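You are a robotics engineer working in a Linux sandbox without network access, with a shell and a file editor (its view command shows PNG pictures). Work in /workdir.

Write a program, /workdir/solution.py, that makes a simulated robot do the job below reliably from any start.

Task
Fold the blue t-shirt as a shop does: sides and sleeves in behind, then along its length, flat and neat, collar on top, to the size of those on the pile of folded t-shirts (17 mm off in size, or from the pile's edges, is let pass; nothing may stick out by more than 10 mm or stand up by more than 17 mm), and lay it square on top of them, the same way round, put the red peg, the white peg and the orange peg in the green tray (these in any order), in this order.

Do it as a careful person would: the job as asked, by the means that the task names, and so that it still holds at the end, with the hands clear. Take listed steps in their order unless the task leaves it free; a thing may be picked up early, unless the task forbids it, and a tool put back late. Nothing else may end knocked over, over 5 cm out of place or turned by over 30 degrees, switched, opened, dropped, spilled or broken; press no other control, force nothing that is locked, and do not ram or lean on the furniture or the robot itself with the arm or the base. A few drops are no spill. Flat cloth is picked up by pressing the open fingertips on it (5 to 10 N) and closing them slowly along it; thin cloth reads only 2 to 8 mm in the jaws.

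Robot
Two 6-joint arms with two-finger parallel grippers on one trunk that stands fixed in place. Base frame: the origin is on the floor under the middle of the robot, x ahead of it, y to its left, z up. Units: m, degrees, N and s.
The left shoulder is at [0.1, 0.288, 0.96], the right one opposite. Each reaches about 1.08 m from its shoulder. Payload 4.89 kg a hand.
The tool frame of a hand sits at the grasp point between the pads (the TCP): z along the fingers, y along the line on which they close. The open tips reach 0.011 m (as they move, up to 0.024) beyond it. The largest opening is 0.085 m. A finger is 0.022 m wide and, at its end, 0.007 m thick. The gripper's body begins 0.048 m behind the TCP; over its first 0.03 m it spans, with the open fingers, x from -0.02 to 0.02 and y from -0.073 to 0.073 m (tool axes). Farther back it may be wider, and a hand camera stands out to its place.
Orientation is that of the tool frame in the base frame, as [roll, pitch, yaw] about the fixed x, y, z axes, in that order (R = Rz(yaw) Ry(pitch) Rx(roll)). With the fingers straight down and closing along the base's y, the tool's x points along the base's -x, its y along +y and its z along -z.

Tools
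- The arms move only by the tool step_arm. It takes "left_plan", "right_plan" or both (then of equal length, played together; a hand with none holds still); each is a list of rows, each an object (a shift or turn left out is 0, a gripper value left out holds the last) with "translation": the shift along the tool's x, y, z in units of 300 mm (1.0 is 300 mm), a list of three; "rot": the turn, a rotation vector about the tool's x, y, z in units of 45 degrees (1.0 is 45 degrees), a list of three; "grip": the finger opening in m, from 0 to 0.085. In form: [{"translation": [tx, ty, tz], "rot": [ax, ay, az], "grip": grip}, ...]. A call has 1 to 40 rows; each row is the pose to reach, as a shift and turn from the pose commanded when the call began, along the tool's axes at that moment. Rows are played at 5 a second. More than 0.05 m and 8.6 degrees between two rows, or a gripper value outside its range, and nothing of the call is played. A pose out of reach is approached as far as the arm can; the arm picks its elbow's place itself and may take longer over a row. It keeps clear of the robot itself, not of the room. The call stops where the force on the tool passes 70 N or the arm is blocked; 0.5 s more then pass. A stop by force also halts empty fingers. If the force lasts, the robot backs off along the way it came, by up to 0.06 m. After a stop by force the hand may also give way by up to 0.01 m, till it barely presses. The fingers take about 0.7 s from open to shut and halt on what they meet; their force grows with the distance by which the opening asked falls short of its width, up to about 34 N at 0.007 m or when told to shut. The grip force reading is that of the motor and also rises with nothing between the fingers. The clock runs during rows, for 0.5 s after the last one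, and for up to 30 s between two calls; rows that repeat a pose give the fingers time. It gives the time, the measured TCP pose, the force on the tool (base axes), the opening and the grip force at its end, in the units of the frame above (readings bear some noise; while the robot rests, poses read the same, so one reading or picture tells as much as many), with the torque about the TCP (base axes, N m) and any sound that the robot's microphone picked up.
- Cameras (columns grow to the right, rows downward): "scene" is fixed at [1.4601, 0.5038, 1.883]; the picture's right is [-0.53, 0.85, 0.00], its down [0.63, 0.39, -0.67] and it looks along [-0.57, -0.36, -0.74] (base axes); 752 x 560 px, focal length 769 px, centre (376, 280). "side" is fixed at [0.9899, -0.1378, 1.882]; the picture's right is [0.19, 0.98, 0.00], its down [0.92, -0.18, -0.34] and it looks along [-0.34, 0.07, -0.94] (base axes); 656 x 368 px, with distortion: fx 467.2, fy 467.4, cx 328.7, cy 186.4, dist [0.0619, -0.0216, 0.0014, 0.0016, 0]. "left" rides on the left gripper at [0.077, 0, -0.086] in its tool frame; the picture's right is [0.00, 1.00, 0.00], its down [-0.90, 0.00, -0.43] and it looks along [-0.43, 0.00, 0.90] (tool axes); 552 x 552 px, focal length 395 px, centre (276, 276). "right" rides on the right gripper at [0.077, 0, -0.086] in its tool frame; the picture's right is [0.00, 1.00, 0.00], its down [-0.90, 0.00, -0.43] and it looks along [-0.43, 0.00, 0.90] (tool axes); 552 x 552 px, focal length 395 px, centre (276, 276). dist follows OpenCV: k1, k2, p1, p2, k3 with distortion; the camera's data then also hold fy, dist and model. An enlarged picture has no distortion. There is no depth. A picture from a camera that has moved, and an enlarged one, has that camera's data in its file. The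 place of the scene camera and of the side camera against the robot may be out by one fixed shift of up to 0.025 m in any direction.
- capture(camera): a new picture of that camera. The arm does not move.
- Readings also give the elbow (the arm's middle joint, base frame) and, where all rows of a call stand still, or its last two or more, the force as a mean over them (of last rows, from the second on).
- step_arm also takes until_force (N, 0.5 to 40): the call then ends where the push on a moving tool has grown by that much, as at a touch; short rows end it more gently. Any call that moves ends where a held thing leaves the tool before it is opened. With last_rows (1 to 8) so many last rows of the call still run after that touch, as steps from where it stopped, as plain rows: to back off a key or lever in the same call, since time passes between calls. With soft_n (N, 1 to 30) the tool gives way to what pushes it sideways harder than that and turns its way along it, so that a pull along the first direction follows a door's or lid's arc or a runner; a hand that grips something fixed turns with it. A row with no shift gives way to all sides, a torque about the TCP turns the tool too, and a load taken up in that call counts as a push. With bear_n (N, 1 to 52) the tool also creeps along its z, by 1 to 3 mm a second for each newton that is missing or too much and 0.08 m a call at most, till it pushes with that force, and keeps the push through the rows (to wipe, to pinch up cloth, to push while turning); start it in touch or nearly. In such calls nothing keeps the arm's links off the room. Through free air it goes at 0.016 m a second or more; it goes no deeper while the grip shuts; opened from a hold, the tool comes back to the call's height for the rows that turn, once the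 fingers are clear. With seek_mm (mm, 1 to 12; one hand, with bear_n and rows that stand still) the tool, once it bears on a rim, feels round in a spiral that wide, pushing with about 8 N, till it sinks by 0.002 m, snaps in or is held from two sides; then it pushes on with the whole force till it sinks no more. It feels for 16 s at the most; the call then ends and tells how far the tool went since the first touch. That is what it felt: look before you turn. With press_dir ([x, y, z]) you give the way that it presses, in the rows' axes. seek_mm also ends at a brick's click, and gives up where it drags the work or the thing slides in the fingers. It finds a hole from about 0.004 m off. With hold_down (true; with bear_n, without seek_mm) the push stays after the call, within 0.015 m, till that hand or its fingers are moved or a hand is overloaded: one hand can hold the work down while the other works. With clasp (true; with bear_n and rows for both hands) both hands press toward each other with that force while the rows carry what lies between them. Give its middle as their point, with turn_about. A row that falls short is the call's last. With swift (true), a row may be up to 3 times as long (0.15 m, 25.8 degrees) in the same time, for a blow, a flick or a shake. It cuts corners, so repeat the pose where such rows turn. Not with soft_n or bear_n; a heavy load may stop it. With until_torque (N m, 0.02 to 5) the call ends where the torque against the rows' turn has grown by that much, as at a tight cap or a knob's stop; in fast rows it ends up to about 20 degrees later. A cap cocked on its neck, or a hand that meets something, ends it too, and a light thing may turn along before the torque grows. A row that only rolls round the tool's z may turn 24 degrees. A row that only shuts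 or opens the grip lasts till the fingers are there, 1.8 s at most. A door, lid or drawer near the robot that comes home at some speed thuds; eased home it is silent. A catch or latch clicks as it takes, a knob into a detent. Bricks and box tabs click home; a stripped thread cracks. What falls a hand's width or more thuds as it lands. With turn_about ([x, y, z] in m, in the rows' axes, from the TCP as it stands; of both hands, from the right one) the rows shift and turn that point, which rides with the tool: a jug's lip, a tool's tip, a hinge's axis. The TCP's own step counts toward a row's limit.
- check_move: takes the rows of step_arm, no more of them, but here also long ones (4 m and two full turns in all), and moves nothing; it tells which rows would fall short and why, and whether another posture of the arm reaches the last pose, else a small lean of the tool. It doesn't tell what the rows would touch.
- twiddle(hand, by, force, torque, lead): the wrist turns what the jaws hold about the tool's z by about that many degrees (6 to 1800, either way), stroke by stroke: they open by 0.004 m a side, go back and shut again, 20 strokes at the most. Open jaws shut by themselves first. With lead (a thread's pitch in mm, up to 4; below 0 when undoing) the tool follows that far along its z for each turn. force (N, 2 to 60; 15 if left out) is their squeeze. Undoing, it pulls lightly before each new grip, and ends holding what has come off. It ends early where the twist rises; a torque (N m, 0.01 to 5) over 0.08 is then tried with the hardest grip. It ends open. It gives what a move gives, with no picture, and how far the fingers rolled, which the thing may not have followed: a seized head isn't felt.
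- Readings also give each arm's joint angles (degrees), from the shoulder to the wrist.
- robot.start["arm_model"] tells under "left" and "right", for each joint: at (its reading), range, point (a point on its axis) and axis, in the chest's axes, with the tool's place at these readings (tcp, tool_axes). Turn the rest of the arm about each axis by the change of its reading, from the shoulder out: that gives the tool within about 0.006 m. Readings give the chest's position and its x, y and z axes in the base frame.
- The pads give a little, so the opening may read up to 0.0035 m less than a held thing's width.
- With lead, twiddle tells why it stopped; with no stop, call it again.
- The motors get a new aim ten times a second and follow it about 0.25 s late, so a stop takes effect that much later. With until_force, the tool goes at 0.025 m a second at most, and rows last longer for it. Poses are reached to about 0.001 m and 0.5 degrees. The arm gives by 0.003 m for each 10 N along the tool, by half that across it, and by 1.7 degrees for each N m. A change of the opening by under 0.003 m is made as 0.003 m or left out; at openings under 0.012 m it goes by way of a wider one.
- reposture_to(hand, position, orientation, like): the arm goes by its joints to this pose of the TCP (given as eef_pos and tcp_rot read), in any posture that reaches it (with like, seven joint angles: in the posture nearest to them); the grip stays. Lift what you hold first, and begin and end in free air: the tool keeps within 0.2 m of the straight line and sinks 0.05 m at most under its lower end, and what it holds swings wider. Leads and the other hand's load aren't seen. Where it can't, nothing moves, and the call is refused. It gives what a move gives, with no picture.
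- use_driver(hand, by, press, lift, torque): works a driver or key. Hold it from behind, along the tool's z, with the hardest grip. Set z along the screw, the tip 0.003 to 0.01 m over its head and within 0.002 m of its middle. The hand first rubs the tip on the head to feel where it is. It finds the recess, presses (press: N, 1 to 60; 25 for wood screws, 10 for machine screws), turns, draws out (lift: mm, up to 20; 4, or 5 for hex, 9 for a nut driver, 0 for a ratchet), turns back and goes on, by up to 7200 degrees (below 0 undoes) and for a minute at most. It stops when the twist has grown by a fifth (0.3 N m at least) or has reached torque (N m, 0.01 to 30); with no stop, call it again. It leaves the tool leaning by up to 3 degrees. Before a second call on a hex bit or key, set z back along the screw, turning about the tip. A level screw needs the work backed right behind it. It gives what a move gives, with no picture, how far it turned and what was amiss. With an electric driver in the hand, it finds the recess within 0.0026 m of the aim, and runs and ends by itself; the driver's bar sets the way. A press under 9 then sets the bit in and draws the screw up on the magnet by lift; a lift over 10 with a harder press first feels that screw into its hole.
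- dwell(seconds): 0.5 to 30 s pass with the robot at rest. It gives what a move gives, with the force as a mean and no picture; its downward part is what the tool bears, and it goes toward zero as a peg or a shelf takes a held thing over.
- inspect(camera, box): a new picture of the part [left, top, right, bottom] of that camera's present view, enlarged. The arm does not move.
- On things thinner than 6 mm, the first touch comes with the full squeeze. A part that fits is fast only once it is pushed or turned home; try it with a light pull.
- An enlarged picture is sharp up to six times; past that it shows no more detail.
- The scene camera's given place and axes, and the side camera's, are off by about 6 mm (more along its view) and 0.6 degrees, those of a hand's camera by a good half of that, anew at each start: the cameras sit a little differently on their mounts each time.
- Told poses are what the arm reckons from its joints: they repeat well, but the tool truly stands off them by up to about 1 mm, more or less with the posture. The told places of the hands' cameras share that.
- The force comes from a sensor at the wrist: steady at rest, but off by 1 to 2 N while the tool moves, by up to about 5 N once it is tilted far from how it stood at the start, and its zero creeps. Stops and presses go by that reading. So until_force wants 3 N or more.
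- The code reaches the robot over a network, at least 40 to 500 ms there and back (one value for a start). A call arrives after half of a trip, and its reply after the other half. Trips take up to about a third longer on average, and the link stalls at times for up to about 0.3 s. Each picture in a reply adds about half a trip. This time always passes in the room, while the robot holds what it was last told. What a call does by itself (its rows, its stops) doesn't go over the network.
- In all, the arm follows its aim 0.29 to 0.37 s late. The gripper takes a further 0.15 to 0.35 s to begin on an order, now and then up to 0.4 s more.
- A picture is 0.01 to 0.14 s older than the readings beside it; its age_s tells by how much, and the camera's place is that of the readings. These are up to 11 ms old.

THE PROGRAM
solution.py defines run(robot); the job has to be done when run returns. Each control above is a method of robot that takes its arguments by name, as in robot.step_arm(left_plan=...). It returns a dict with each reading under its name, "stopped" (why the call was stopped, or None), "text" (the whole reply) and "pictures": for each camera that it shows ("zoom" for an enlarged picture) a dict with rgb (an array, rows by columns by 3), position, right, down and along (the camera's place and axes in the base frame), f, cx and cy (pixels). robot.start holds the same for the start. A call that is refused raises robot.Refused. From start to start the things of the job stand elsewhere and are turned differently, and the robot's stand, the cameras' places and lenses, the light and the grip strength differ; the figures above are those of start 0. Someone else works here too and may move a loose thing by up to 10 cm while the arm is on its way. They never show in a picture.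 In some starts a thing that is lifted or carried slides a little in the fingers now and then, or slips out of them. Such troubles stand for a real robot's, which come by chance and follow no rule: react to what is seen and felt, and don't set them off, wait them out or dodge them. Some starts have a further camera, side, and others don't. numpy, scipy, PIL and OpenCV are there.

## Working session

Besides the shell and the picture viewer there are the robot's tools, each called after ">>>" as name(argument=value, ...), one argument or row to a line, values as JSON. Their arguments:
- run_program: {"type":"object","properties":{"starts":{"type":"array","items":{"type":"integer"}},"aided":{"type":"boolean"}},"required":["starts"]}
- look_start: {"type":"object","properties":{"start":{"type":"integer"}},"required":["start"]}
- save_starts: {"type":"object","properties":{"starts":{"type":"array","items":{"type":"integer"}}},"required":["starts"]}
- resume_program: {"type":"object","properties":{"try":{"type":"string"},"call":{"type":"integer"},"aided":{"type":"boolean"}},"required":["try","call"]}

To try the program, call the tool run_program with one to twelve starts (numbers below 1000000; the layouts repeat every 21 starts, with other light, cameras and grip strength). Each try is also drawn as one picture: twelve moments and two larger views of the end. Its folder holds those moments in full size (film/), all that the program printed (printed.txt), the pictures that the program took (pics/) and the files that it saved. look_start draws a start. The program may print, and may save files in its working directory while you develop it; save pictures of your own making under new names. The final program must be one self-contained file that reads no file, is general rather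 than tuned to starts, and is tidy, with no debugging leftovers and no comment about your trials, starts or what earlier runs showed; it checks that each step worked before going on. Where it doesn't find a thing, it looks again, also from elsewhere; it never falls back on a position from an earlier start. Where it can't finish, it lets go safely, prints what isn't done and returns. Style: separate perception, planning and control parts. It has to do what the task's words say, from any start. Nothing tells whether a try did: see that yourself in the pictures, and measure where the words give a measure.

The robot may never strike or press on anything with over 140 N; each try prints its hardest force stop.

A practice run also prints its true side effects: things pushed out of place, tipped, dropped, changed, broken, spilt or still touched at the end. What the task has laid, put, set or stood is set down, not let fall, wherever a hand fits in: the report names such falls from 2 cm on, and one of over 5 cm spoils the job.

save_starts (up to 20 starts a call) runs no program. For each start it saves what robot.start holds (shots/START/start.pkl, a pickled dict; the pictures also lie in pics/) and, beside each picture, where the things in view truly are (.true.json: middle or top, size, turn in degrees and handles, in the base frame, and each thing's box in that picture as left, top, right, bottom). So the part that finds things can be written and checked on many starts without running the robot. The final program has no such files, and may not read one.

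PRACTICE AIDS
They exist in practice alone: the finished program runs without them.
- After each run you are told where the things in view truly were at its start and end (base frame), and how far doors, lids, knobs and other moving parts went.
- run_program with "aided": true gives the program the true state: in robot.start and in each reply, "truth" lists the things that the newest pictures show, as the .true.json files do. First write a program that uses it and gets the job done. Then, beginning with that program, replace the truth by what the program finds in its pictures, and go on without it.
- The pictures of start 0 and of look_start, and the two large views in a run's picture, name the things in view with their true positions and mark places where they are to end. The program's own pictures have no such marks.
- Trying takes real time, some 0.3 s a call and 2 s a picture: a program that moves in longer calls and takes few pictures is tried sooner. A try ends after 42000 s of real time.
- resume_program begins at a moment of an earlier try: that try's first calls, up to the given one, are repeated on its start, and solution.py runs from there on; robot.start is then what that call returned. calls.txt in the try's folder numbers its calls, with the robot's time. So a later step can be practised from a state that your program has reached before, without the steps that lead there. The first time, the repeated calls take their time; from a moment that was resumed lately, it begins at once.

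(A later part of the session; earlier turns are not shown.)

```bash
cd /workdir; cat src/a_geo.py src/b_see.py
```

```text
"""Folds a t-shirt onto a pile of folded ones and puts three pegs into a tray."""
import itertools

import cv2
import numpy as np
from scipy import ndimage, optimize
from scipy.spatial.transform import Rotation


class Trouble(Exception):
    """A step did not work."""


# ---------------------------------------------------------------------------
# Geometry and arm model
#
# A pose is [x, y, z, yaw, lean_x, lean_y], placed at the ends of the pads.  At
# yaw 0 and no lean the fingers point down and close along y, with the camera
# towards the robot.  The lean is the level direction in which the fingers are
# swung, times the angle.
# ---------------------------------------------------------------------------

HANDS = ("left", "right")
OTHER = {"left": "right", "right": "left"}
SIDE = {"left": 1, "right": -1}
SHOULDER = {hand: np.array([0.06, 0.42 * SIDE[hand], 0.96]) for hand in HANDS}
PAD_END = 0.02
WRIST_OFFSET, WRIST_LINK, TOOL_LENGTH, ARM_LENGTH = 0.134, 0.1, 0.242 + PAD_END, 0.812
CAMERA_PLACE = np.array([0.077, 0.0, -0.086 - PAD_END])
SIGHT_PITCH = 12
DOWN = np.diag([-1.0, 1.0, -1.0])


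def wrap(angle, period=360):
    return (angle + period / 2) % period - period / 2


def unit(angle):
    return np.array([np.cos(np.radians(angle)), np.sin(np.radians(angle))])


def heading(vector):
    return np.degrees(np.arctan2(vector[1], vector[0]))


def norm(vector):
    return float(np.linalg.norm(vector))


def turned(vector):
    """The rotation matrix of a rotation vector in degrees."""
    return cv2.Rodrigues(np.radians(np.asarray(vector, float)))[0]


def angle_between(first, second):
    return np.degrees(np.arccos(np.clip((np.sum(first * second) - 1) / 2, -1, 1)))


def pose(xy, z, yaw, lean=(0, 0)):
    return np.array([xy[0], xy[1], z, yaw, lean[0], lean[1]], float)


def shifted(q, xy=(0, 0), z=0.0):
    return q + pose(xy, z, 0)


def at_height(q, z):
    return pose(q, z, q[3], q[4:])


def axes(q):
    return turned([q[5], -q[4], 0]) @ turned([0, 0, q[3]]) @ DOWN


def tcp(q):
    return q[:3] - PAD_END * axes(q)[:, 2]


def pose_from_axes(place, matrix, yaw_near):
    fingers = matrix[:, 2]
    lean = np.degrees(np.arccos(np.clip(-fingers[2], -1, 1))) * unit(heading(fingers))
    upright = turned([-lean[1], lean[0], 0]) @ matrix @ DOWN
    return pose(place, place[2], yaw_near + wrap(heading(upright[:, 0]) - yaw_near), lean)


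def outward(hand, point):
    return heading(np.asarray(point[:2]) - SHOULDER[hand][:2])


def reachable(hand, q, margin=0.0):
    matrix = axes(q)
    wrist = q[:3] - TOOL_LENGTH * matrix[:, 2] - SHOULDER[hand]
    offset = -SIDE[hand] * WRIST_OFFSET
    pan = np.arctan2(wrist[1], wrist[0]) - np.arcsin(np.clip(offset / norm(wrist[:2]), -1, 1))
    normal = np.array([-np.sin(pan), np.cos(pan), 0])
    link = np.cross(matrix[:, 2], normal)
    bend = norm(link)
    link /= bend
    roll = np.degrees(np.arctan2(matrix[:, 1] @ link, -matrix[:, 0] @ link))
    stretch = norm(wrist - WRIST_LINK * link - offset * normal)
    return 0.25 < stretch < ARM_LENGTH - margin and abs(roll) < 172 and bend > 0.34


def within_reach(hand, q):
    """The pose, leant outward as far as the arm needs to get there, or else drawn in."""
    away = unit(outward(hand, q))
    needed = 70 * away - q[4:]

    def eased(share):
        return q + pose(-0.2 * max(share - 1, 0) * away, 0, 0, min(share, 1) * needed)

    if reachable(hand, q):
        return q
    low, high = 0.0, next((share for share in np.arange(0.1, 2, 0.1) if reachable(hand, eased(share))), 0.0)
    for _ in range(5):
        middle = (low + high) / 2
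        low, high = (low, middle) if reachable(hand, eased(middle)) else (middle, high)
    return eased(high)


def tip_length(opening):
    """How far the fingertips reach beyond the TCP."""
    return np.interp(opening, [0, 0.012, 0.025, 0.04, 0.055, 0.07, 0.085],
                     [0.0237, 0.0242, 0.0237, 0.0223, 0.0198, 0.0159, 0.0108])


def tips_at(xy, z, yaw, lean=(0, 0), opening=0.0):
    """The pose with the middle of the fingertips over xy and their lowest edge at z."""
    q = pose(xy, z, yaw, lean)
    matrix = axes(q)
    q[:3] -= (tip_length(opening) - PAD_END) * matrix[:, 2]
    q[2] += 0.011 * abs(matrix[2, 0]) + (opening / 2 + 0.007) * abs(matrix[2, 1])
    return q


def look_pose(hand, target, distance, yaw):
    """The pose from which the camera sees the target clear of the fingers, as steeply as the arm allows."""
    away = unit(outward(hand, target))
    for angle in range(0, 60, 2):
        swing = turned(angle * np.array([away[1], -away[0], 0]))
        matrix = swing @ axes(pose((0, 0), 0, yaw, -SIGHT_PITCH * unit(yaw)))
        place = np.asarray(target) + distance * swing[:, 2] - matrix @ CAMERA_PLACE
        q = pose_from_axes(place, matrix, yaw)
        if reachable(hand, q, 0.01):
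            break
    return q


# ---------------------------------------------------------------------------
# Perception: pictures and outlines
# ---------------------------------------------------------------------------

WOOD_TINT = np.array([0.22, -0.65])


class View:
    """A hand camera's picture with its place in the base frame."""

    def __init__(self, picture, gains=1.0):
        self.rgb = np.clip(picture["rgb"] * gains, 0, 255).astype(np.uint8)
        self.place = np.array(picture["position"])
        self.axes = np.array([picture["right"], picture["down"], picture["along"]])
        self.focal = picture["f"]
        self.centre = np.array([picture["cx"], picture["cy"]])

    def project(self, points):
        local = (np.asarray(points) - self.place) @ self.axes.T
        return self.centre + self.focal * local[..., :2] / np.maximum(local[..., 2:], 1e-6)

    def pixels(self):
        return np.dstack(np.indices(self.rgb.shape[:2])[::-1])

    def rays(self, pixels):
        flat = (np.asarray(pixels, float) - self.centre) / self.focal
        return np.concatenate([flat, np.ones_like(flat[..., :1])], -1) @ self.axes

    def on_plane(self, pixels, z):
        rays = self.rays(pixels)
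        return (self.place + rays * (z - self.place[2]) / rays[..., 2:])[..., :2]

    def clear(self):
        """The pixels that the open fingers leave free."""
        across, down = np.moveaxis((self.pixels() - self.centre) / self.focal, -1, 0)
        return ~((np.abs(across) > 0.3) & (down > 0.12)) & (down < 0.66)


class Plan:
    """Views redrawn from above on a level plane; rows run along x, columns along y."""

    def __init__(self, views, centre, z, half=0.36, step=0.002):
        self.z, self.step = z, step
        self.corner = np.asarray(centre[:2]) - half
        shape = tuple((2 * np.ones(2) * half / step).astype(int))
        self.xy = self.corner + step * np.moveaxis(np.indices(shape), 0, -1)
        self.rgb, nearest = np.zeros(shape + (3,), np.uint8), np.full(shape, np.inf)
        for view in views:
            pixels = view.project(np.dstack([self.xy, np.full(shape, z)])).clip(-9, 9999).astype(np.float32)
            seen = cv2.remap(view.clear().astype(np.uint8), pixels, None, cv2.INTER_NEAREST) > 0
            distance = np.where(seen, np.linalg.norm(self.xy - view.place[:2], axis=-1), np.inf)
            better = distance < nearest
            self.rgb[better] = cv2.remap(view.rgb, pixels, None, cv2.INTER_LINEAR,
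                                         borderMode=cv2.BORDER_REPLICATE)[better]
            nearest[better] = distance[better]
        self.seen = np.isfinite(nearest)

    def sample(self, layer, points):
        cells = (np.asarray(points) - self.corner) / self.step
        return ndimage.map_coordinates(layer.astype(np.float32), np.moveaxis(cells, -1, 0), order=1, mode="nearest")

    def distance(self, mask):
        """Signed distance from the mask's outline, positive outside."""
        outside, inside = ndimage.distance_transform_edt(~mask), ndimage.distance_transform_edt(mask)
        return self.step * np.where(mask, 0.5 - inside, outside - 0.5)

    def area(self, mask):
        return mask.sum() * self.step ** 2

    def tidied(self, mask, operation, radius):
        width = 2 * max(1, round(radius / self.step)) + 1
        disc = cv2.getStructuringElement(cv2.MORPH_ELLIPSE, (width, width))
        return cv2.morphologyEx(mask.astype(np.uint8), operation, disc) > 0


def channels(rgb):
    return np.moveaxis(cv2.GaussianBlur(rgb, (0, 0), 0.7).astype(np.float32), -1, 0)


def tints(rgb):
    """Redness and blueness against green, measured from those of wood, and the brightness; all logarithms."""
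    red, green, blue = np.log(channels(rgb) + 2)
    return red - green - WOOD_TINT[0], blue - green - WOOD_TINT[1], green


def white_balance(pictures):
    """The gains that give the table top its usual tint in the pictures of one camera."""
    samples = np.vstack([np.dstack(tints(picture["rgb"])[:2])[::4, ::4].reshape(-1, 2) for picture in pictures])
    cast = np.zeros(2)
    for width in (0.2, 0.15, 0.12, 0.1, 0.08, 0.08, 0.08):
        weights = np.exp(-np.sum(((samples - cast) / width) ** 2, axis=1)) + 1e-12
        cast = weights @ samples / weights.sum()
    return np.exp([-cast[0], 0, -cast[1]])


def largest(mask):
    labels, count = ndimage.label(mask)
    if count == 0:
        return mask
    return labels == 1 + np.argmax(np.bincount(labels.ravel())[1:])


def is_blue(rgb):
    red, green, blue = channels(rgb)
    return (blue > 1.25 * red + 4) & (blue > 1.03 * green + 2)


def colour_mask(plan, colour):
    """Orange is told from wood by its hue, which a sheen does not change."""
    redness, blueness, light = tints(plan.rgb)
    wood = plan.seen & (np.hypot(redness, blueness) < 0.15)
    light = light - np.median(light[wood] if wood.any() else light)
    red, green, blue = channels(plan.rgb)
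    hue, strong = (green - blue) / np.maximum(red - blue, 1), red - blue > 0.4 * red + 4
    clipped = red > 0.96 * red.max()
    return plan.seen & {
        "wood": (np.abs(redness) < 0.15) & (redness + blueness < 0.14) & (blueness > -0.4) & (light > -1.2),
        "red": (redness > 0.55) & (blueness > -0.3),
        "orange": strong & (hue > 0.23) & (hue < np.where(clipped, 0.6, 0.48)) & (light > -1),
        "green": (redness < -0.3) & (blueness < 0.5),
        "white": (blueness > 0.3) & (np.abs(redness + 0.18) < 0.2) & (light > -0.1)}[colour]


class Frame:
    """Axes on the table: an origin, the heading of `down`, and the side to which `across` points."""

    def __init__(self, origin, angle, side=1):
        self.origin, self.angle, self.side = np.asarray(origin[:2], float), angle, side
        self.down, self.across = unit(angle), side * unit(angle + 90)

    def place(self, points):
        return self.origin + np.asarray(points) @ np.array([self.across, self.down])

    def local(self, points):
        return (np.asarray(points) - self.origin) @ np.array([self.across, self.down]).T


class Box(Frame):
    """A rectangle lying level: its middle, the heading of its length, and [width, length]."""

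    def __init__(self, centre, angle, size):
        super().__init__(centre, angle)
        self.size = np.asarray(size, float)

    @classmethod
    def around(cls, points):
        centre, size, angle = cv2.minAreaRect(np.float32(points) * 1000)
        angle += 90 * (size[1] > size[0])
        return cls(np.array(centre) / 1000, wrap(angle, 180), np.sort(size) / 1000)

    def moved(self, centre, angle=None):
        return Box(centre, self.angle if angle is None else angle, self.size)

    def corners(self):
        return self.place(np.array([[1, -1], [1, 1], [-1, 1], [-1, -1]]) * self.size / 2)

    def gap(self, points):
        """How far points lie outside; negative inside."""
        beyond = np.abs(self.local(points)) - self.size / 2
        return np.linalg.norm(np.maximum(beyond, 0), axis=-1) + np.minimum(beyond.max(-1), 0)

    def low(self):
        return self.corners().min(0)

    def high(self):
        return self.corners().max(0)


def outline(corners, side=1, spacing=0.006):
    """Points along a line of corners, with their outward normals; side -1 mirrors them."""
    points, normals = [], []
    for start, end in zip(np.array(corners[:-1]), np.array(corners[1:])):
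        count = max(1, round(norm(end - start) / spacing))
        along = (end - start) / norm(end - start)
        points += [start + (end - start) * (k + 0.5) / count for k in range(count)]
        normals += [(along[1], -along[0])] * count
    return np.hstack([points, normals]) * [side, 1, side, 1]


def mirrored(half):
    return np.vstack([outline(half), outline(half, -1)])


def match_outline(plan, layer, model, sides, angles, margin):
    """The frame in which the layer is most raised just inside the model outline, and by how much."""
    nearest_seen = ndimage.distance_transform_edt(~plan.seen, return_distances=False, return_indices=True)
    coarse = cv2.GaussianBlur(layer.astype(np.float32)[tuple(nearest_seen)], (0, 0), margin / 2 / plan.step)[::2, ::2]
    step, middle = 2 * plan.step, model[:, :2].mean(0)
    radius = int((np.linalg.norm(model[:, :2] - middle, axis=1).max() + margin) / step) + 2
    best = (None, -np.inf)
    for side in sides:
        for angle in angles:
            frame = Frame((0, 0), angle, side)
            kernel = np.zeros((2 * radius + 1,) * 2, np.float32)
            for sign in (1, -1):
                cells = frame.place(model[:, :2] - middle - sign * margin * model[:, 2:]) / step
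                np.add.at(kernel, tuple(np.round(cells).astype(int).T + radius), sign / len(model))
            score = cv2.filter2D(coarse, -1, kernel, borderType=cv2.BORDER_REPLICATE)
            cell = np.array(np.unravel_index(np.argmax(score), score.shape))
            if score.max() > best[1]:
                best = (Frame(plan.corner + step * cell - frame.place(middle), angle, side), score.max())
    return best


def fit_outline(plan, mask, model, sides=(1,), angles=range(0, 360, 4)):
    """The frame in which the model outline best follows the mask's, and the share of it that does."""
    frame, distance = match_outline(plan, mask, model, sides, angles, 0.008)[0], plan.distance(mask)

    def adjusted(change):
        return Frame(frame.origin + change[:2], frame.angle + 300 * change[2], frame.side)

    def misses(change):
        return plan.sample(distance, adjusted(change - 1).place(model[:, :2]))

    change = optimize.least_squares(misses, np.ones(3), loss="cauchy", f_scale=0.004, x_scale=0.01, diff_step=5e-4).x
    return adjusted(change - 1), float(np.mean(np.abs(misses(change)) < 0.008))


# ---------------------------------------------------------------------------
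# Perception: the table and the rigid things on it
# ---------------------------------------------------------------------------

PEG_SIZE, PEG_HEIGHT = (0.019, 0.096), 0.016
TRAY_SIZE, TRAY_HEIGHT = (0.11, 0.15), 0.035
PILE_SIZE, PILE_HEIGHT = (0.189, 0.229), 0.042
BASKET_SIZE, BASKET_HEIGHT = (0.24, 0.29), 0.07


def find_table(plan):
    """The table top, whose edges run along x and y."""
    wood = colour_mask(plan, "wood") - 0.35 * plan.seen - 0.05
    spans = [slice(None), slice(None)]
    for axis in (1, 0, 1, 0):
        sums = np.r_[0, np.cumsum(np.moveaxis(wood, axis, 0)[:, spans[1 - axis]].sum(1))]
        end = np.argmax(sums - np.minimum.accumulate(sums))
        spans[axis] = slice(np.argmin(sums[:end + 1]), end)
    low, high = (plan.corner + plan.step * (np.array([getattr(span, end) for span in spans]) - 0.5)
                 for end in ("start", "stop"))
    return Box((low + high) / 2, 90, high - low)


def find_patch(plan, mask):
    """The middle of the mask's largest patch, or None if it is no more than a speck."""
    mask = largest(plan.tidied(plan.tidied(mask, cv2.MORPH_OPEN, 0.004), cv2.MORPH_CLOSE, 0.02))
    return plan.xy[mask].mean(0) if plan.area(mask) > 0.006 else None


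def find_box(plan, mask, size, slack):
    """The patch of the mask that is nearest to a rectangle of that size, and how far off it is in slacks."""
    labels, _ = ndimage.label(ndimage.binary_fill_holes(mask))
    best = (None, 1.0)
    for label in 1 + np.flatnonzero(np.bincount(labels.ravel())[1:] * plan.step ** 2 > 0.3 * np.prod(size)):
        box = Box.around(plan.xy[labels == label])
        miss = norm((box.size - size) / slack)
        if miss < best[1]:
            best = (box, miss)
    return best


def find_tray(plan, allowed):
    return find_box(plan, plan.tidied(colour_mask(plan, "green") & allowed, cv2.MORPH_CLOSE, 0.005), TRAY_SIZE, 0.04)


def find_peg(plan, allowed, colour):
    mask = plan.tidied(colour_mask(plan, colour) & allowed, cv2.MORPH_CLOSE, 0.004)
    return find_box(plan, plan.tidied(mask, cv2.MORPH_OPEN, 0.002), PEG_SIZE, np.array([0.016, 0.03]))


def folded_half(width, length):
    """Half the outline of a folded t-shirt, from its neck."""
    return [(0, 0.013), (0.052, 0), (width / 2, 0.016), (width / 2, length), (0, length)]


def find_pile(plan, allowed, topped=False, angles=range(0, 360, 4)):
    """The pile, with or without the blue t-shirt on it; the box's `down` points away from the collar."""
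    mask = (colour_mask(plan, "red") | topped & is_blue(plan.rgb)) & allowed
    mask = ndimage.binary_fill_holes(largest(plan.tidied(mask, cv2.MORPH_CLOSE, 0.004)))
    if plan.area(mask) < 0.4 * np.prod(PILE_SIZE):
        return None, 1.0
    frame, share = fit_outline(plan, mask, mirrored(folded_half(0.178, 0.216)), (1,), angles)
    box = Box(frame.place([0, 0.103]), frame.angle % 360, PILE_SIZE)
    return (box if share > 0.6 else None), 1 - share


def find_basket(plan, allowed):
    """The basket, which is redder and rougher than the table."""
    redness, _, light = tints(plan.rgb)
    blur = 0.003 / plan.step
    roughness = ndimage.gaussian_filter(np.abs(light - ndimage.gaussian_filter(light, blur)), blur)
    wicker = (np.clip(redness, 0, 0.15) + np.clip(3 * roughness, 0, 0.15)) * allowed
    width, length = BASKET_SIZE
    half = [(0, 0), (width / 2 - 0.015, 0), (width / 2, 0.015), (width / 2, length - 0.015),
            (width / 2 - 0.015, length), (0, length)]
    frame, contrast = match_outline(plan, wicker, mirrored(half), (1,), range(-90, 90, 2), 0.006)
    return (Box(frame.place([0, length / 2]), frame.angle, BASKET_SIZE) if contrast > 0.07 else None), 1 - contrast


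# ---------------------------------------------------------------------------
# Perception: the t-shirt
# ---------------------------------------------------------------------------

class Cut:
    """The outline of one half of the t-shirt as (across, down) from the middle of its top."""
    NECK = np.array([0.0, 0.015])
    COLLAR = np.array([0.055, 0.0])
    SHOULDER = np.array([0.132, 0.045])
    CUFF_TOP = np.array([0.245, 0.115])
    CUFF_LOW = np.array([0.19, 0.195])
    ARMPIT = np.array([0.155, 0.178])
    HEM = np.array([0.155, 0.42])
    HEM_MIDDLE = np.array([0.0, 0.42])
    HALF = [NECK, COLLAR, SHOULDER, CUFF_TOP, CUFF_LOW, ARMPIT, HEM, HEM_MIDDLE]


DIAGONAL = np.vstack([outline(Cut.HALF[:6] + [(Cut.ARMPIT + Cut.HEM) / 2]), outline(Cut.HALF[:3], -1)])
SPREAD = np.vstack([outline(Cut.HALF), outline(Cut.HALF[:2] + [(0.09, 0.02)], -1),
                    outline([(0.09, Cut.HEM[1]), Cut.HEM_MIDDLE], -1)])


class Cloth:
    """The t-shirt as it lies in a plan."""

    def __init__(self, plan, allowed):
        self.plan, self.frame, self.share = plan, None, 0.0
        self.blue = plan.tidied(is_blue(plan.rgb) & plan.seen & allowed, cv2.MORPH_OPEN, 0.002)
        self.mask = ndimage.binary_fill_holes(largest(self.blue))
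        self.points = plan.xy[self.mask]
        self.whole = not (ndimage.binary_dilation(self.mask, iterations=3) & ~ndimage.binary_erosion(plan.seen)).any()

    def fit(self, model, sides=(1, -1), angles=range(0, 360, 4)):
        self.frame, self.share = fit_outline(self.plan, self.mask, model, sides, angles)
        log('   fit', self.frame.origin, round(self.frame.angle, 1), self.frame.side, round(self.share, 2))  #dev
        return self.share

    def tip(self, direction):
        """The end of the cloth that reaches farthest that way, and the heading from it into the cloth."""
        reach = self.points @ direction
        distance = np.linalg.norm(self.points - self.points[np.argmax(reach)], axis=1)
        end = self.points[(reach > reach.max() - 0.004) & (distance < 0.015)].mean(0)
        near = self.points[np.linalg.norm(self.points - end, axis=1) < 0.035]
        return end, heading(near.mean(0) - end)

    def edge(self, through, direction, width=0.012):
        """Where a line leaves the cloth; all in the fitted frame."""
        direction = np.asarray(direction) / norm(direction)
        local = self.frame.local(self.points) - through
        band = local[np.abs(local @ [direction[1], -direction[0]]) < width] @ direction
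        if len(band) < 20:
            raise Trouble("the t-shirt does not lie as expected")
        return through + direction * (np.sort(band)[-int(width / self.plan.step)] + self.plan.step / 2)

    def side(self, sign, downs):
        """How far across the cloth's edge lies on that side, at each distance down."""
        return np.array([self.edge([0, down], [sign, 0])[0] for down in downs])

    def length(self):
        return self.edge([0, 0.1], [0, 1], 0.05)[1]

    def hem_corner(self):
        hem = self.edge([0.11, 0.3], [0, 1])[1]
        return np.array([self.side(1, [hem - 0.025])[0], hem])

    def collar_side(self):
        return -1 if self.frame.down[1] > 0 else 1

    def is_open(self):
        """Whether the fitted side lies away from the robot, with its hem corner in place."""
        corner = self.frame.place(Cut.HEM - 0.012)
        return self.frame.across[0] > 0.8 and self.plan.sample(self.mask, [corner])[0] > 0.5 and norm(
            self.hem_corner() - Cut.HEM) < 0.03

    def shows_print(self):
        inner = self.plan.tidied(self.mask, cv2.MORPH_ERODE, 0.01)
        light = self.plan.rgb.max(-1)
        printed = inner & ~self.blue & (light > 0.7 * np.median(light[self.mask]))
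        return self.plan.area(self.plan.tidied(printed, cv2.MORPH_OPEN, 0.002)) > 0.0005


def angles_near(angle, spread=30):
    return np.arange(angle - spread, angle + spread + 1, 3)


def hanging_mask(view):
    """The t-shirt in a view from the side, where shade and light from the table may turn it grey."""
    red, green, blue = channels(cv2.GaussianBlur(view.rgb, (0, 0), 1.2))
    grey = (green < 0.5 * np.percentile(green, 75)) & (blue + 3 > 0.8 * np.maximum(red, green))
    sure = ndimage.binary_opening(is_blue(view.rgb) & view.clear(), iterations=2)
    likely = ndimage.binary_opening((sure | grey) & view.clear(), iterations=3)
    seed = sure & largest(likely & ndimage.binary_dilation(sure, iterations=12))
    return ndimage.binary_fill_holes(ndimage.binary_dilation(seed, iterations=90, mask=likely))


def lowest_point(views):
    """The lowest tip of the hanging t-shirt and the level way from it into the cloth above; None if it is not seen.

    The lowest plane through both cameras that touches the cloth does so at the same point in both pictures.
    """
    masks = [hanging_mask(view) for view in views]
    if min(mask.sum() for mask in masks) < 500:
        return None
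    base = views[1].place - views[0].place
    ahead = np.cross(base, [0, 0, 1])
    up = np.cross(ahead, base)
    sights = []
    for view, mask in zip(views, masks):
        rays = view.rays(view.pixels()[mask])
        sights.append(rays[np.argsort(rays @ up / np.abs(rays @ ahead))[:12]].mean(0))
    depths = np.linalg.lstsq(np.stack([sights[0], -sights[1]], 1), base, rcond=None)[0]
    first, second = (view.place + depth * sight for view, depth, sight in zip(views, depths, sights))
    if norm(first - second) > 0.012 or not 0.12 < depths.min() <= depths.max() < 0.55:
        return None
    tip, span = (first + second) / 2, np.arange(-0.04, 0.041, 0.002)
    offsets = np.stack(np.meshgrid(span, span, [0.02]), -1).reshape(-1, 3)
    offsets = offsets[np.linalg.norm(offsets, axis=1) < 0.045]
    for view, mask in zip(views, masks):
        offsets = offsets[ndimage.map_coordinates(mask, view.project(tip + offsets).T[::-1], order=0)]
    return tip, offsets[:, :2].sum(0) / max(len(offsets), 1)
```

```bash
cd /workdir; cat src/c_plan.py src/d_arm.py
```

```text
# ---------------------------------------------------------------------------
# Planning
# ---------------------------------------------------------------------------

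OPEN = 0.085
BEND_RADIUS = 0.15
SPLAY = 24


def rest_pose(hand):
    return pose([0.48, 0.55 * SIDE[hand]], 1.05, 20 * SIDE[hand])


def level_pose(hand, xy, z, yaw, opening, least=0, spare=0):
    """Both fingertips on one level, leaning along the yaw as little as the reach allows; None if out of reach.

    The lean is less where it brings the camera down, unless there is room to spare under it.
    """
    sign = np.sign(least) or np.sign(unit(yaw) @ unit(outward(hand, xy)))
    for tilt in range(abs(least), (27 if sign > 0 else 37) + spare, 2):
        q = tips_at(xy, z, yaw, sign * tilt * unit(yaw), opening)
        if reachable(hand, q, 0.004) and reachable(hand, shifted(q, z=0.03), 0.001):
            return q
    return None


def pinch_pose(hand, xy, z, closing, yaw_near, opening, least=0, spare=0):
    """The pose that closes along a heading, or as nearly so as the reach allows."""
    for off in sorted(range(-90, 90, 5), key=abs):
        q = level_pose(hand, xy, z, yaw_near + wrap(closing + off - 90 - yaw_near, 180), opening, least, spare)
        if q is not None:
            if off: log('   pinch off', hand, off, xy, least)  #dev
            return q
    raise Trouble("a part of the t-shirt lies out of reach")


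def hang_pose(hand, point, lean=None):
    """A hand that points away from its shoulder, the flatter the higher it is."""
    away = outward(hand, point)
    return pose(point, point[2], away, (lean or np.interp(point[2], [0.9, 1.35], [30, 70])) * unit(away))


def side_look_pose(hand, target, turn):
    """A view of a hanging tip from a little above."""
    away = outward(hand, target) - SIDE[hand] * turn
    q = pose((0, 0), 0, away, 56 * unit(away))
    q[:3] = target - np.r_[0.3 * unit(away), -0.075] - axes(q) @ CAMERA_PLACE
    return q


def catch_pose(hand, tip, inward):
    """Nearly level fingers round a hanging tip, pointing along the cloth if it spreads to one side."""
    away = outward(hand, tip)
    turn = SIDE[hand] * wrap(away - heading(inward)) if norm(inward) > 0.012 else 0
    away -= SIDE[hand] * np.clip(turn, -15, 50)
    q = pose(tip[:2] + inward * min(1, 0.008 / (norm(inward) + 1e-6)), tip[2] + 0.018, away, 70 * unit(away))
    q[:3] += 0.016 * axes(q)[:, 2]
    return q


def pair(x, y, z, half, lean, edgewise):
    """Both hands side by side, holding a sheet that hangs across the robot; edgewise, their pads lie in it."""
    poses = {}
    for hand in HANDS:
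        across = y + SIDE[hand] * half
        farthest = SHOULDER[hand][0] + np.sqrt(1.06 ** 2 - (across - SHOULDER[hand][1]) ** 2)
        point = np.array([min(x, farthest), across, z])
        poses[hand] = pose(point, z, 90 * SIDE[hand], (lean, 0)) if edgewise else hang_pose(hand, point, lean)
    return poses


def arc(start, end, z, yaw, lean):
    """Poses that turn a flap over from the start pose to a point, ending at that height, yaw and lean."""
    way = end - start[:2]
    return [pose(start[:2] + way * (1 - unit(180 * share)[0]) / 2,
                 start[2] + (z - start[2]) * share + 0.45 * norm(way) * unit(180 * share)[1],
                 start[3] + (yaw - start[3]) * share, start[4:] + (lean - start[4:]) * share ** 1.5)
            for share in (0.11, 0.28, 0.5, 0.72, 0.86, 1)]


def in_line(ways, far):
    """The ways of two hands, one behind the other, with the near one leaning clear of the far one's camera."""
    outer = [within_reach(far, q) for q in ways[far]]
    inner = [np.r_[q[:4], max(q[4], other[4] + SPLAY), q[5]] for q, other in zip(ways[OTHER[far]], outer)]
    return {far: outer, OTHER[far]: inner}


def swing(top, bottom, holder, goal, angle):
    """Ways that tilt the line between an upper and a lower hand by an angle while its middle goes to the goal."""
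    half, ways = norm(top - bottom) / 2 - 0.02, {hand: [] for hand in HANDS}
    for share in (0.25, 0.5, 0.75, 1):
        middle = (top + bottom) / 2 * (1 - share) + share * np.array(goal)
        up, sideways = half * unit(share * angle)
        ways[holder].append(hang_pose(holder, middle + [0, SIDE[holder] * sideways, up]))
        ways[OTHER[holder]].append(hang_pose(OTHER[holder], middle - [0, SIDE[holder] * sideways, up]))
    return ways


def through(*stations):
    return {hand: [station[hand] for station in stations] for hand in stations[0]}


def by_side(points):
    return dict(zip(HANDS, sorted(points, key=lambda point: -point[1])))


def grasp_poses(hand, boxes, z, opening):
    """Poses that hold a rod across its middle at each box, all with the same lean; None if out of reach."""
    yaws = [outward(hand, box.origin) + wrap(box.angle - outward(hand, box.origin), 180) for box in boxes]
    for lean in (0, 12, 24):
        poses = [tips_at(box.origin, z, yaw, lean * unit(yaw), opening) for box, yaw in zip(boxes, yaws)]
        if all(reachable(hand, q, 0.004) and reachable(hand, shifted(q, z=0.07), 0.004) for q in poses):
            return poses
    return None


def blended(boxes, spacing=0.04):
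    """Boxes at short steps along a route of boxes."""
    route = [boxes[0]]
    for goal in boxes[1:]:
        start = route[-1]
        way, turn = goal.origin - start.origin, wrap(goal.angle - start.angle)
        count = int(max(norm(way) / spacing, abs(turn) / 10)) + 1
        route += [start.moved(start.origin + way * k / count, start.angle + turn * k / count)
                  for k in range(1, count + 1)]
    return route


def drag_poses(hand, boxes, z):
    """Poses of open fingertips that ride on the middle of a box along its route; None if out of reach."""
    route = blended(boxes)
    start = outward(hand, route[0].origin) - (route[-1].angle + route[0].angle) / 2
    for offset in (0, 20, -20, 40, -40, 60, -60):
        poses = [level_pose(hand, box.origin, z, start + offset + box.angle, OPEN) for box in route]
        if all(q is not None for q in poses):
            return poses
    return None


def rim_poses(hand, boxes, z):
    """Poses that hold a box by its left wall along its route, all with the same lean; None if out of reach."""
    for lean in range(10, 50, 3):
        poses = [tips_at(box.place([box.size[0] / 2 - 0.005, -0.06]), z, box.angle, lean * unit(box.angle))
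                 for box in blended(boxes)]
        if all(reachable(hand, q, 0.004) and reachable(hand, shifted(q, z=0.05)) for q in poses):
            return poses
    return None


def clearance(box, obstacles):
    return min(min(other.gap(box.corners()).min(), box.gap(other.corners()).min()) for other in obstacles)


def pushed(box, direction, first, turn, last):
    """The box after a straight, a bend and another straight, pushed `direction` from its own heading."""
    start, end = box.angle + direction, box.angle + direction + turn
    bend = np.sign(turn) * BEND_RADIUS * (unit(start + 90) - unit(end + 90))
    return box.moved(box.origin + first * unit(start) + bend + last * unit(end), box.angle + turn)


def push_poses(hand, route, direction, z):
    """Poses of open fingertips on the trailing face of a box, from a little behind it; None if out of reach."""
    reach = route[0].size[int(direction % 180 == 0)] / 2 + 0.011
    flip = 180 * round((outward(hand, route[0].origin) - direction - (route[0].angle + route[-1].angle) / 2) / 180)
    poses = []
    for box, lead in zip([route[0]] + route, [0.02] + [0] * len(route)):
        ahead = box.angle + direction
        poses.append(level_pose(hand, box.origin - (reach + lead) * unit(ahead), z, ahead + flip, OPEN,
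                                -10 if flip % 360 else 10))
        if poses[-1] is None:
            return None
    return poses


def feasible_push(box, push, obstacles, top, z):
    """A hand, its poses and the outcome of a push; None if something is in the way or no hand reaches."""
    direction, first, turn, _ = push
    bend = [pushed(box, direction, first, part, 0) for part in np.linspace(0, turn, 1 + int(abs(turn)) // 10)]
    route, margin = blended([box, *bend, pushed(box, *push)]), min(0.018, clearance(box, obstacles) - 0.002)
    if all(clearance(step, obstacles) > margin and top.gap(step.origin) < -0.09 for step in route):
        for hand in ("right", "left"):
            poses = push_poses(hand, route, direction, z)
            if poses and all(clearance(Box(q, q[3], (0.1, 0.022)), obstacles) > 0.008 for q in poses):
                return hand, poses, route[-1]
    return None


def plan_push(box, home, *room):
    """The first of the one or two pushes that bring a box nearest to its home."""
    def run_in(start, direction, first, turn):
        bent = pushed(start, direction, first, turn, 0)
        return max((home.origin - bent.origin) @ unit(bent.angle + direction), 0)

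    def miss(end):
        return norm(end.origin - home.origin) + 0.004 * max(abs(wrap(end.angle - home.angle)) - 12, 0)

    options = []
    for direction, first, turn in itertools.product((0, 90, 180, 270), np.arange(0, 0.3, 0.015), range(-100, 101, 10)):
        for last in np.unique(np.maximum(run_in(box, direction, first, turn) - np.array([0, 0.06, 1]), 0)):
            push = (direction, first, turn, last)
            end, effort = pushed(box, *push), 0.03 * (first + last) + 0.0001 * abs(turn)
            if norm(end.origin - box.origin) > 0.01 and miss(end) < 0.25:
                options.append((miss(end) + effort, [push]))
                rest = wrap(home.angle - end.angle)
                rest -= np.clip(rest, -10, 10)
                for way in {direction, 180}:
                    second = (way, 0, rest, run_in(end, way, 0, rest))
                    options.append((miss(pushed(end, *second)) + effort + 0.012 + 0.1 * second[3], [push, second]))
    for _, pushes in sorted(options):
        if len(pushes) == 1 or feasible_push(pushed(box, *pushes[0]), pushes[1], *room):
            found = feasible_push(box, pushes[0], *room)
            if found:
                return found
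    raise Trouble("no way was found to push the pile")


def parking_spot(peg, lane, zone, obstacles, tray, top):
    """A place for a peg at the table's near edge, outside the zone and rather not beyond the tray."""
    spots = [Box([lane, y], 0, PEG_SIZE) for y in np.arange(top.low()[1] + 0.04, top.high()[1] - 0.035, 0.005)]

    def cost(spot):
        y = spot.origin[1]
        crowding = max(0.03 - clearance(spot, obstacles), 0) + 0.2 * max(min(y - zone[0], zone[1] - y) + 0.04, 0)
        return 500 * crowding + (y < tray.origin[1]) + abs(y - peg.origin[1]) + 0.3 * abs(y - tray.origin[1])

    return min(spots, key=cost)


# ---------------------------------------------------------------------------
# Control
# ---------------------------------------------------------------------------

CREEP, SLOW, STEADY, QUICK = (0.005, 2), (0.02, 5), (0.045, 8), (0.09, 20)
ARM_GIVE = 0.0003


class Arms:
    """Both arms with their cameras, moved through waypoints; a pace is the most metres and degrees in a row."""

    def __init__(self, robot):
        self.robot, self.reply = robot, robot.start
        self.q = {hand: self.measured(hand, outward(hand, robot.start[hand + "_eef_pos"])) for hand in HANDS}
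        self.gains = dict.fromkeys(HANDS, 1.0)
        self.asked = dict.fromkeys(HANDS, OPEN)

    def measured(self, hand, yaw_near):
        matrix = Rotation.from_euler("xyz", self.reply[hand + "_tcp_rot"], degrees=True).as_matrix()
        return pose_from_axes(self.reply[hand + "_eef_pos"] + PAD_END * matrix[:, 2], matrix, yaw_near)

    def opening(self, hand):
        return self.reply[hand + "_gripper_width"]

    def holds(self, hand):
        """Whether the hand was told to close and has something between its fingers."""
        return self.asked[hand] < 0.02 and self.opening(hand) > self.asked[hand] + 0.0011

    def force(self, hand):
        return np.array(self.reply[hand + "_wrist_force"])

    def picture(self, hand):
        return self.robot.capture(camera=hand)["pictures"][hand]

    def look(self, hand):
        return View(self.picture(hand), self.gains[hand])

    def play(self, tracks, grip=None, **options):
        """Plays one pose a row for each hand; tells whether the rows ran to their end."""
        self.asked.update(grip or {})
        for first in range(0, len(next(iter(tracks.values()))), 40):
            rows = {hand: track[first:first + 40] for hand, track in tracks.items()}
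            plans = {hand + "_plan": self.plan(hand, rows[hand], (grip or {}).get(hand)) for hand in rows}
            try:
                self.reply = self.robot.step_arm(**plans, **options)
            except self.robot.Refused as refusal:
                raise Trouble(f"a move was refused: {refusal}") from refusal
            reached = {hand: self.measured(hand, (rows[hand][-1][3] + self.q[hand][3]) / 2) for hand in rows}
            complete = not self.reply["stopped"] and all(
                norm(q[:3] - rows[hand][-1][:3]) < 0.02 and angle_between(axes(q), axes(rows[hand][-1])) < 6
                for hand, q in reached.items())
            for hand, q in reached.items():
                drifted = norm(q[:3] - rows[hand][-1][:3]) > 0.004 and norm(self.force(hand)) < 7
                self.q[hand] = q if drifted or not complete or "bear_n" in options else np.array(rows[hand][-1])
            if not complete:
                if not self.reply["stopped"]: log('   SHORT', self.reply["text"][:400])  #dev
                return False
        return True

    def plan(self, hand, track, opening):
        start, matrix = tcp(self.q[hand]), axes(self.q[hand])
        return [{"translation": (matrix.T @ (tcp(q) - start) / 0.3).tolist(),
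                 "rot": (Rotation.from_matrix(matrix.T @ axes(q)).as_rotvec(degrees=True) / 45).tolist(),
                 **({} if opening is None else {"grip": float(opening)})} for q in track]

    def move(self, ways, pace=QUICK, grip=None, gentle=False, rest=0, **options):
        """Moves each named hand through its waypoints, all in step; tells whether they got there."""
        tracks, cost = {}, 1e-4
        for hand, way in ways.items():
            corners = np.vstack([self.q[hand], way])
            where = np.linspace(0, len(corners) - 1, 10 * len(corners) - 9)
            dense = np.stack([np.interp(where, np.arange(len(corners)), column) for column in corners.T], 1)
            track = np.array([dense[0]] + [within_reach(hand, q) for q in dense[1:]])
            matrices = [axes(q) for q in track]
            turns = [angle_between(*pair) for pair in zip(matrices[:-1], matrices[1:])]
            steps = np.linalg.norm(np.diff([tcp(q) for q in track], axis=0), axis=1)
            tracks[hand], cost = track, np.maximum(cost, np.maximum(steps / pace[0], np.array(turns) / pace[1]))
        progress = np.r_[0, np.cumsum(cost)]
        count = int(np.ceil(progress[-1] * (1.7 if gentle else 1)))
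        share = np.arange(1, count + 1) / count
        if gentle:
            share -= 0.7 * np.sin(2 * np.pi * share) / (2 * np.pi)
        share = np.r_[share, np.ones(rest)] * progress[-1]
        if pace[0] > STEADY[0]:
            options["swift"] = True
        return self.play({hand: np.stack([np.interp(share, progress, column) for column in track.T], 1)
                          for hand, track in tracks.items()}, grip, **options)

    def travel(self, goals, clear, grip=None):
        """Goes to the goals by way of the height `clear` or above; hands close together part sideways."""
        def raised(poses):
            close = len(poses) == 2 and norm(poses["left"][:3] - poses["right"][:3]) < 0.22
            return {hand: shifted(q, [0, 0.12 * SIDE[hand] * close], max(clear - q[2], 0)) for hand, q in poses.items()}

        if not self.move(through(raised({hand: self.q[hand] for hand in goals}), raised(goals), goals), QUICK, grip):
            raise Trouble(f"an arm was stopped on its way: {self.reply['stopped']}")

    def grip(self, openings):
        for _ in range(2):
            if self.play({hand: [self.q[hand]] for hand in openings}, openings):
                break

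    def lower(self, goals, force=10):
        """Goes slowly to the goals; tells whether nothing was in the way."""
        return self.move(goals, SLOW, until_force=force)

    def lift(self, hands, height, grip=None):
        """Raises the hands and takes their poses anew, since pressing leaves them off their aim."""
        self.move({hand: shifted(self.q[hand], z=height) for hand in hands}, STEADY, grip, rest=1)
        self.q.update({hand: self.measured(hand, self.q[hand][3]) for hand in hands})

    def feel_height(self, hand, depth):
        """Lowers the hand till it touches; gives the height of its pose at the first touch."""
        free = self.force(hand)[2]
        if self.move({hand: shifted(self.q[hand], z=-depth)}, (0.003, 2), until_force=4):
            raise Trouble("no surface was felt")
        return self.measured(hand, 0)[2] + 0.3 * ARM_GIVE * (self.force(hand)[2] - free)
```

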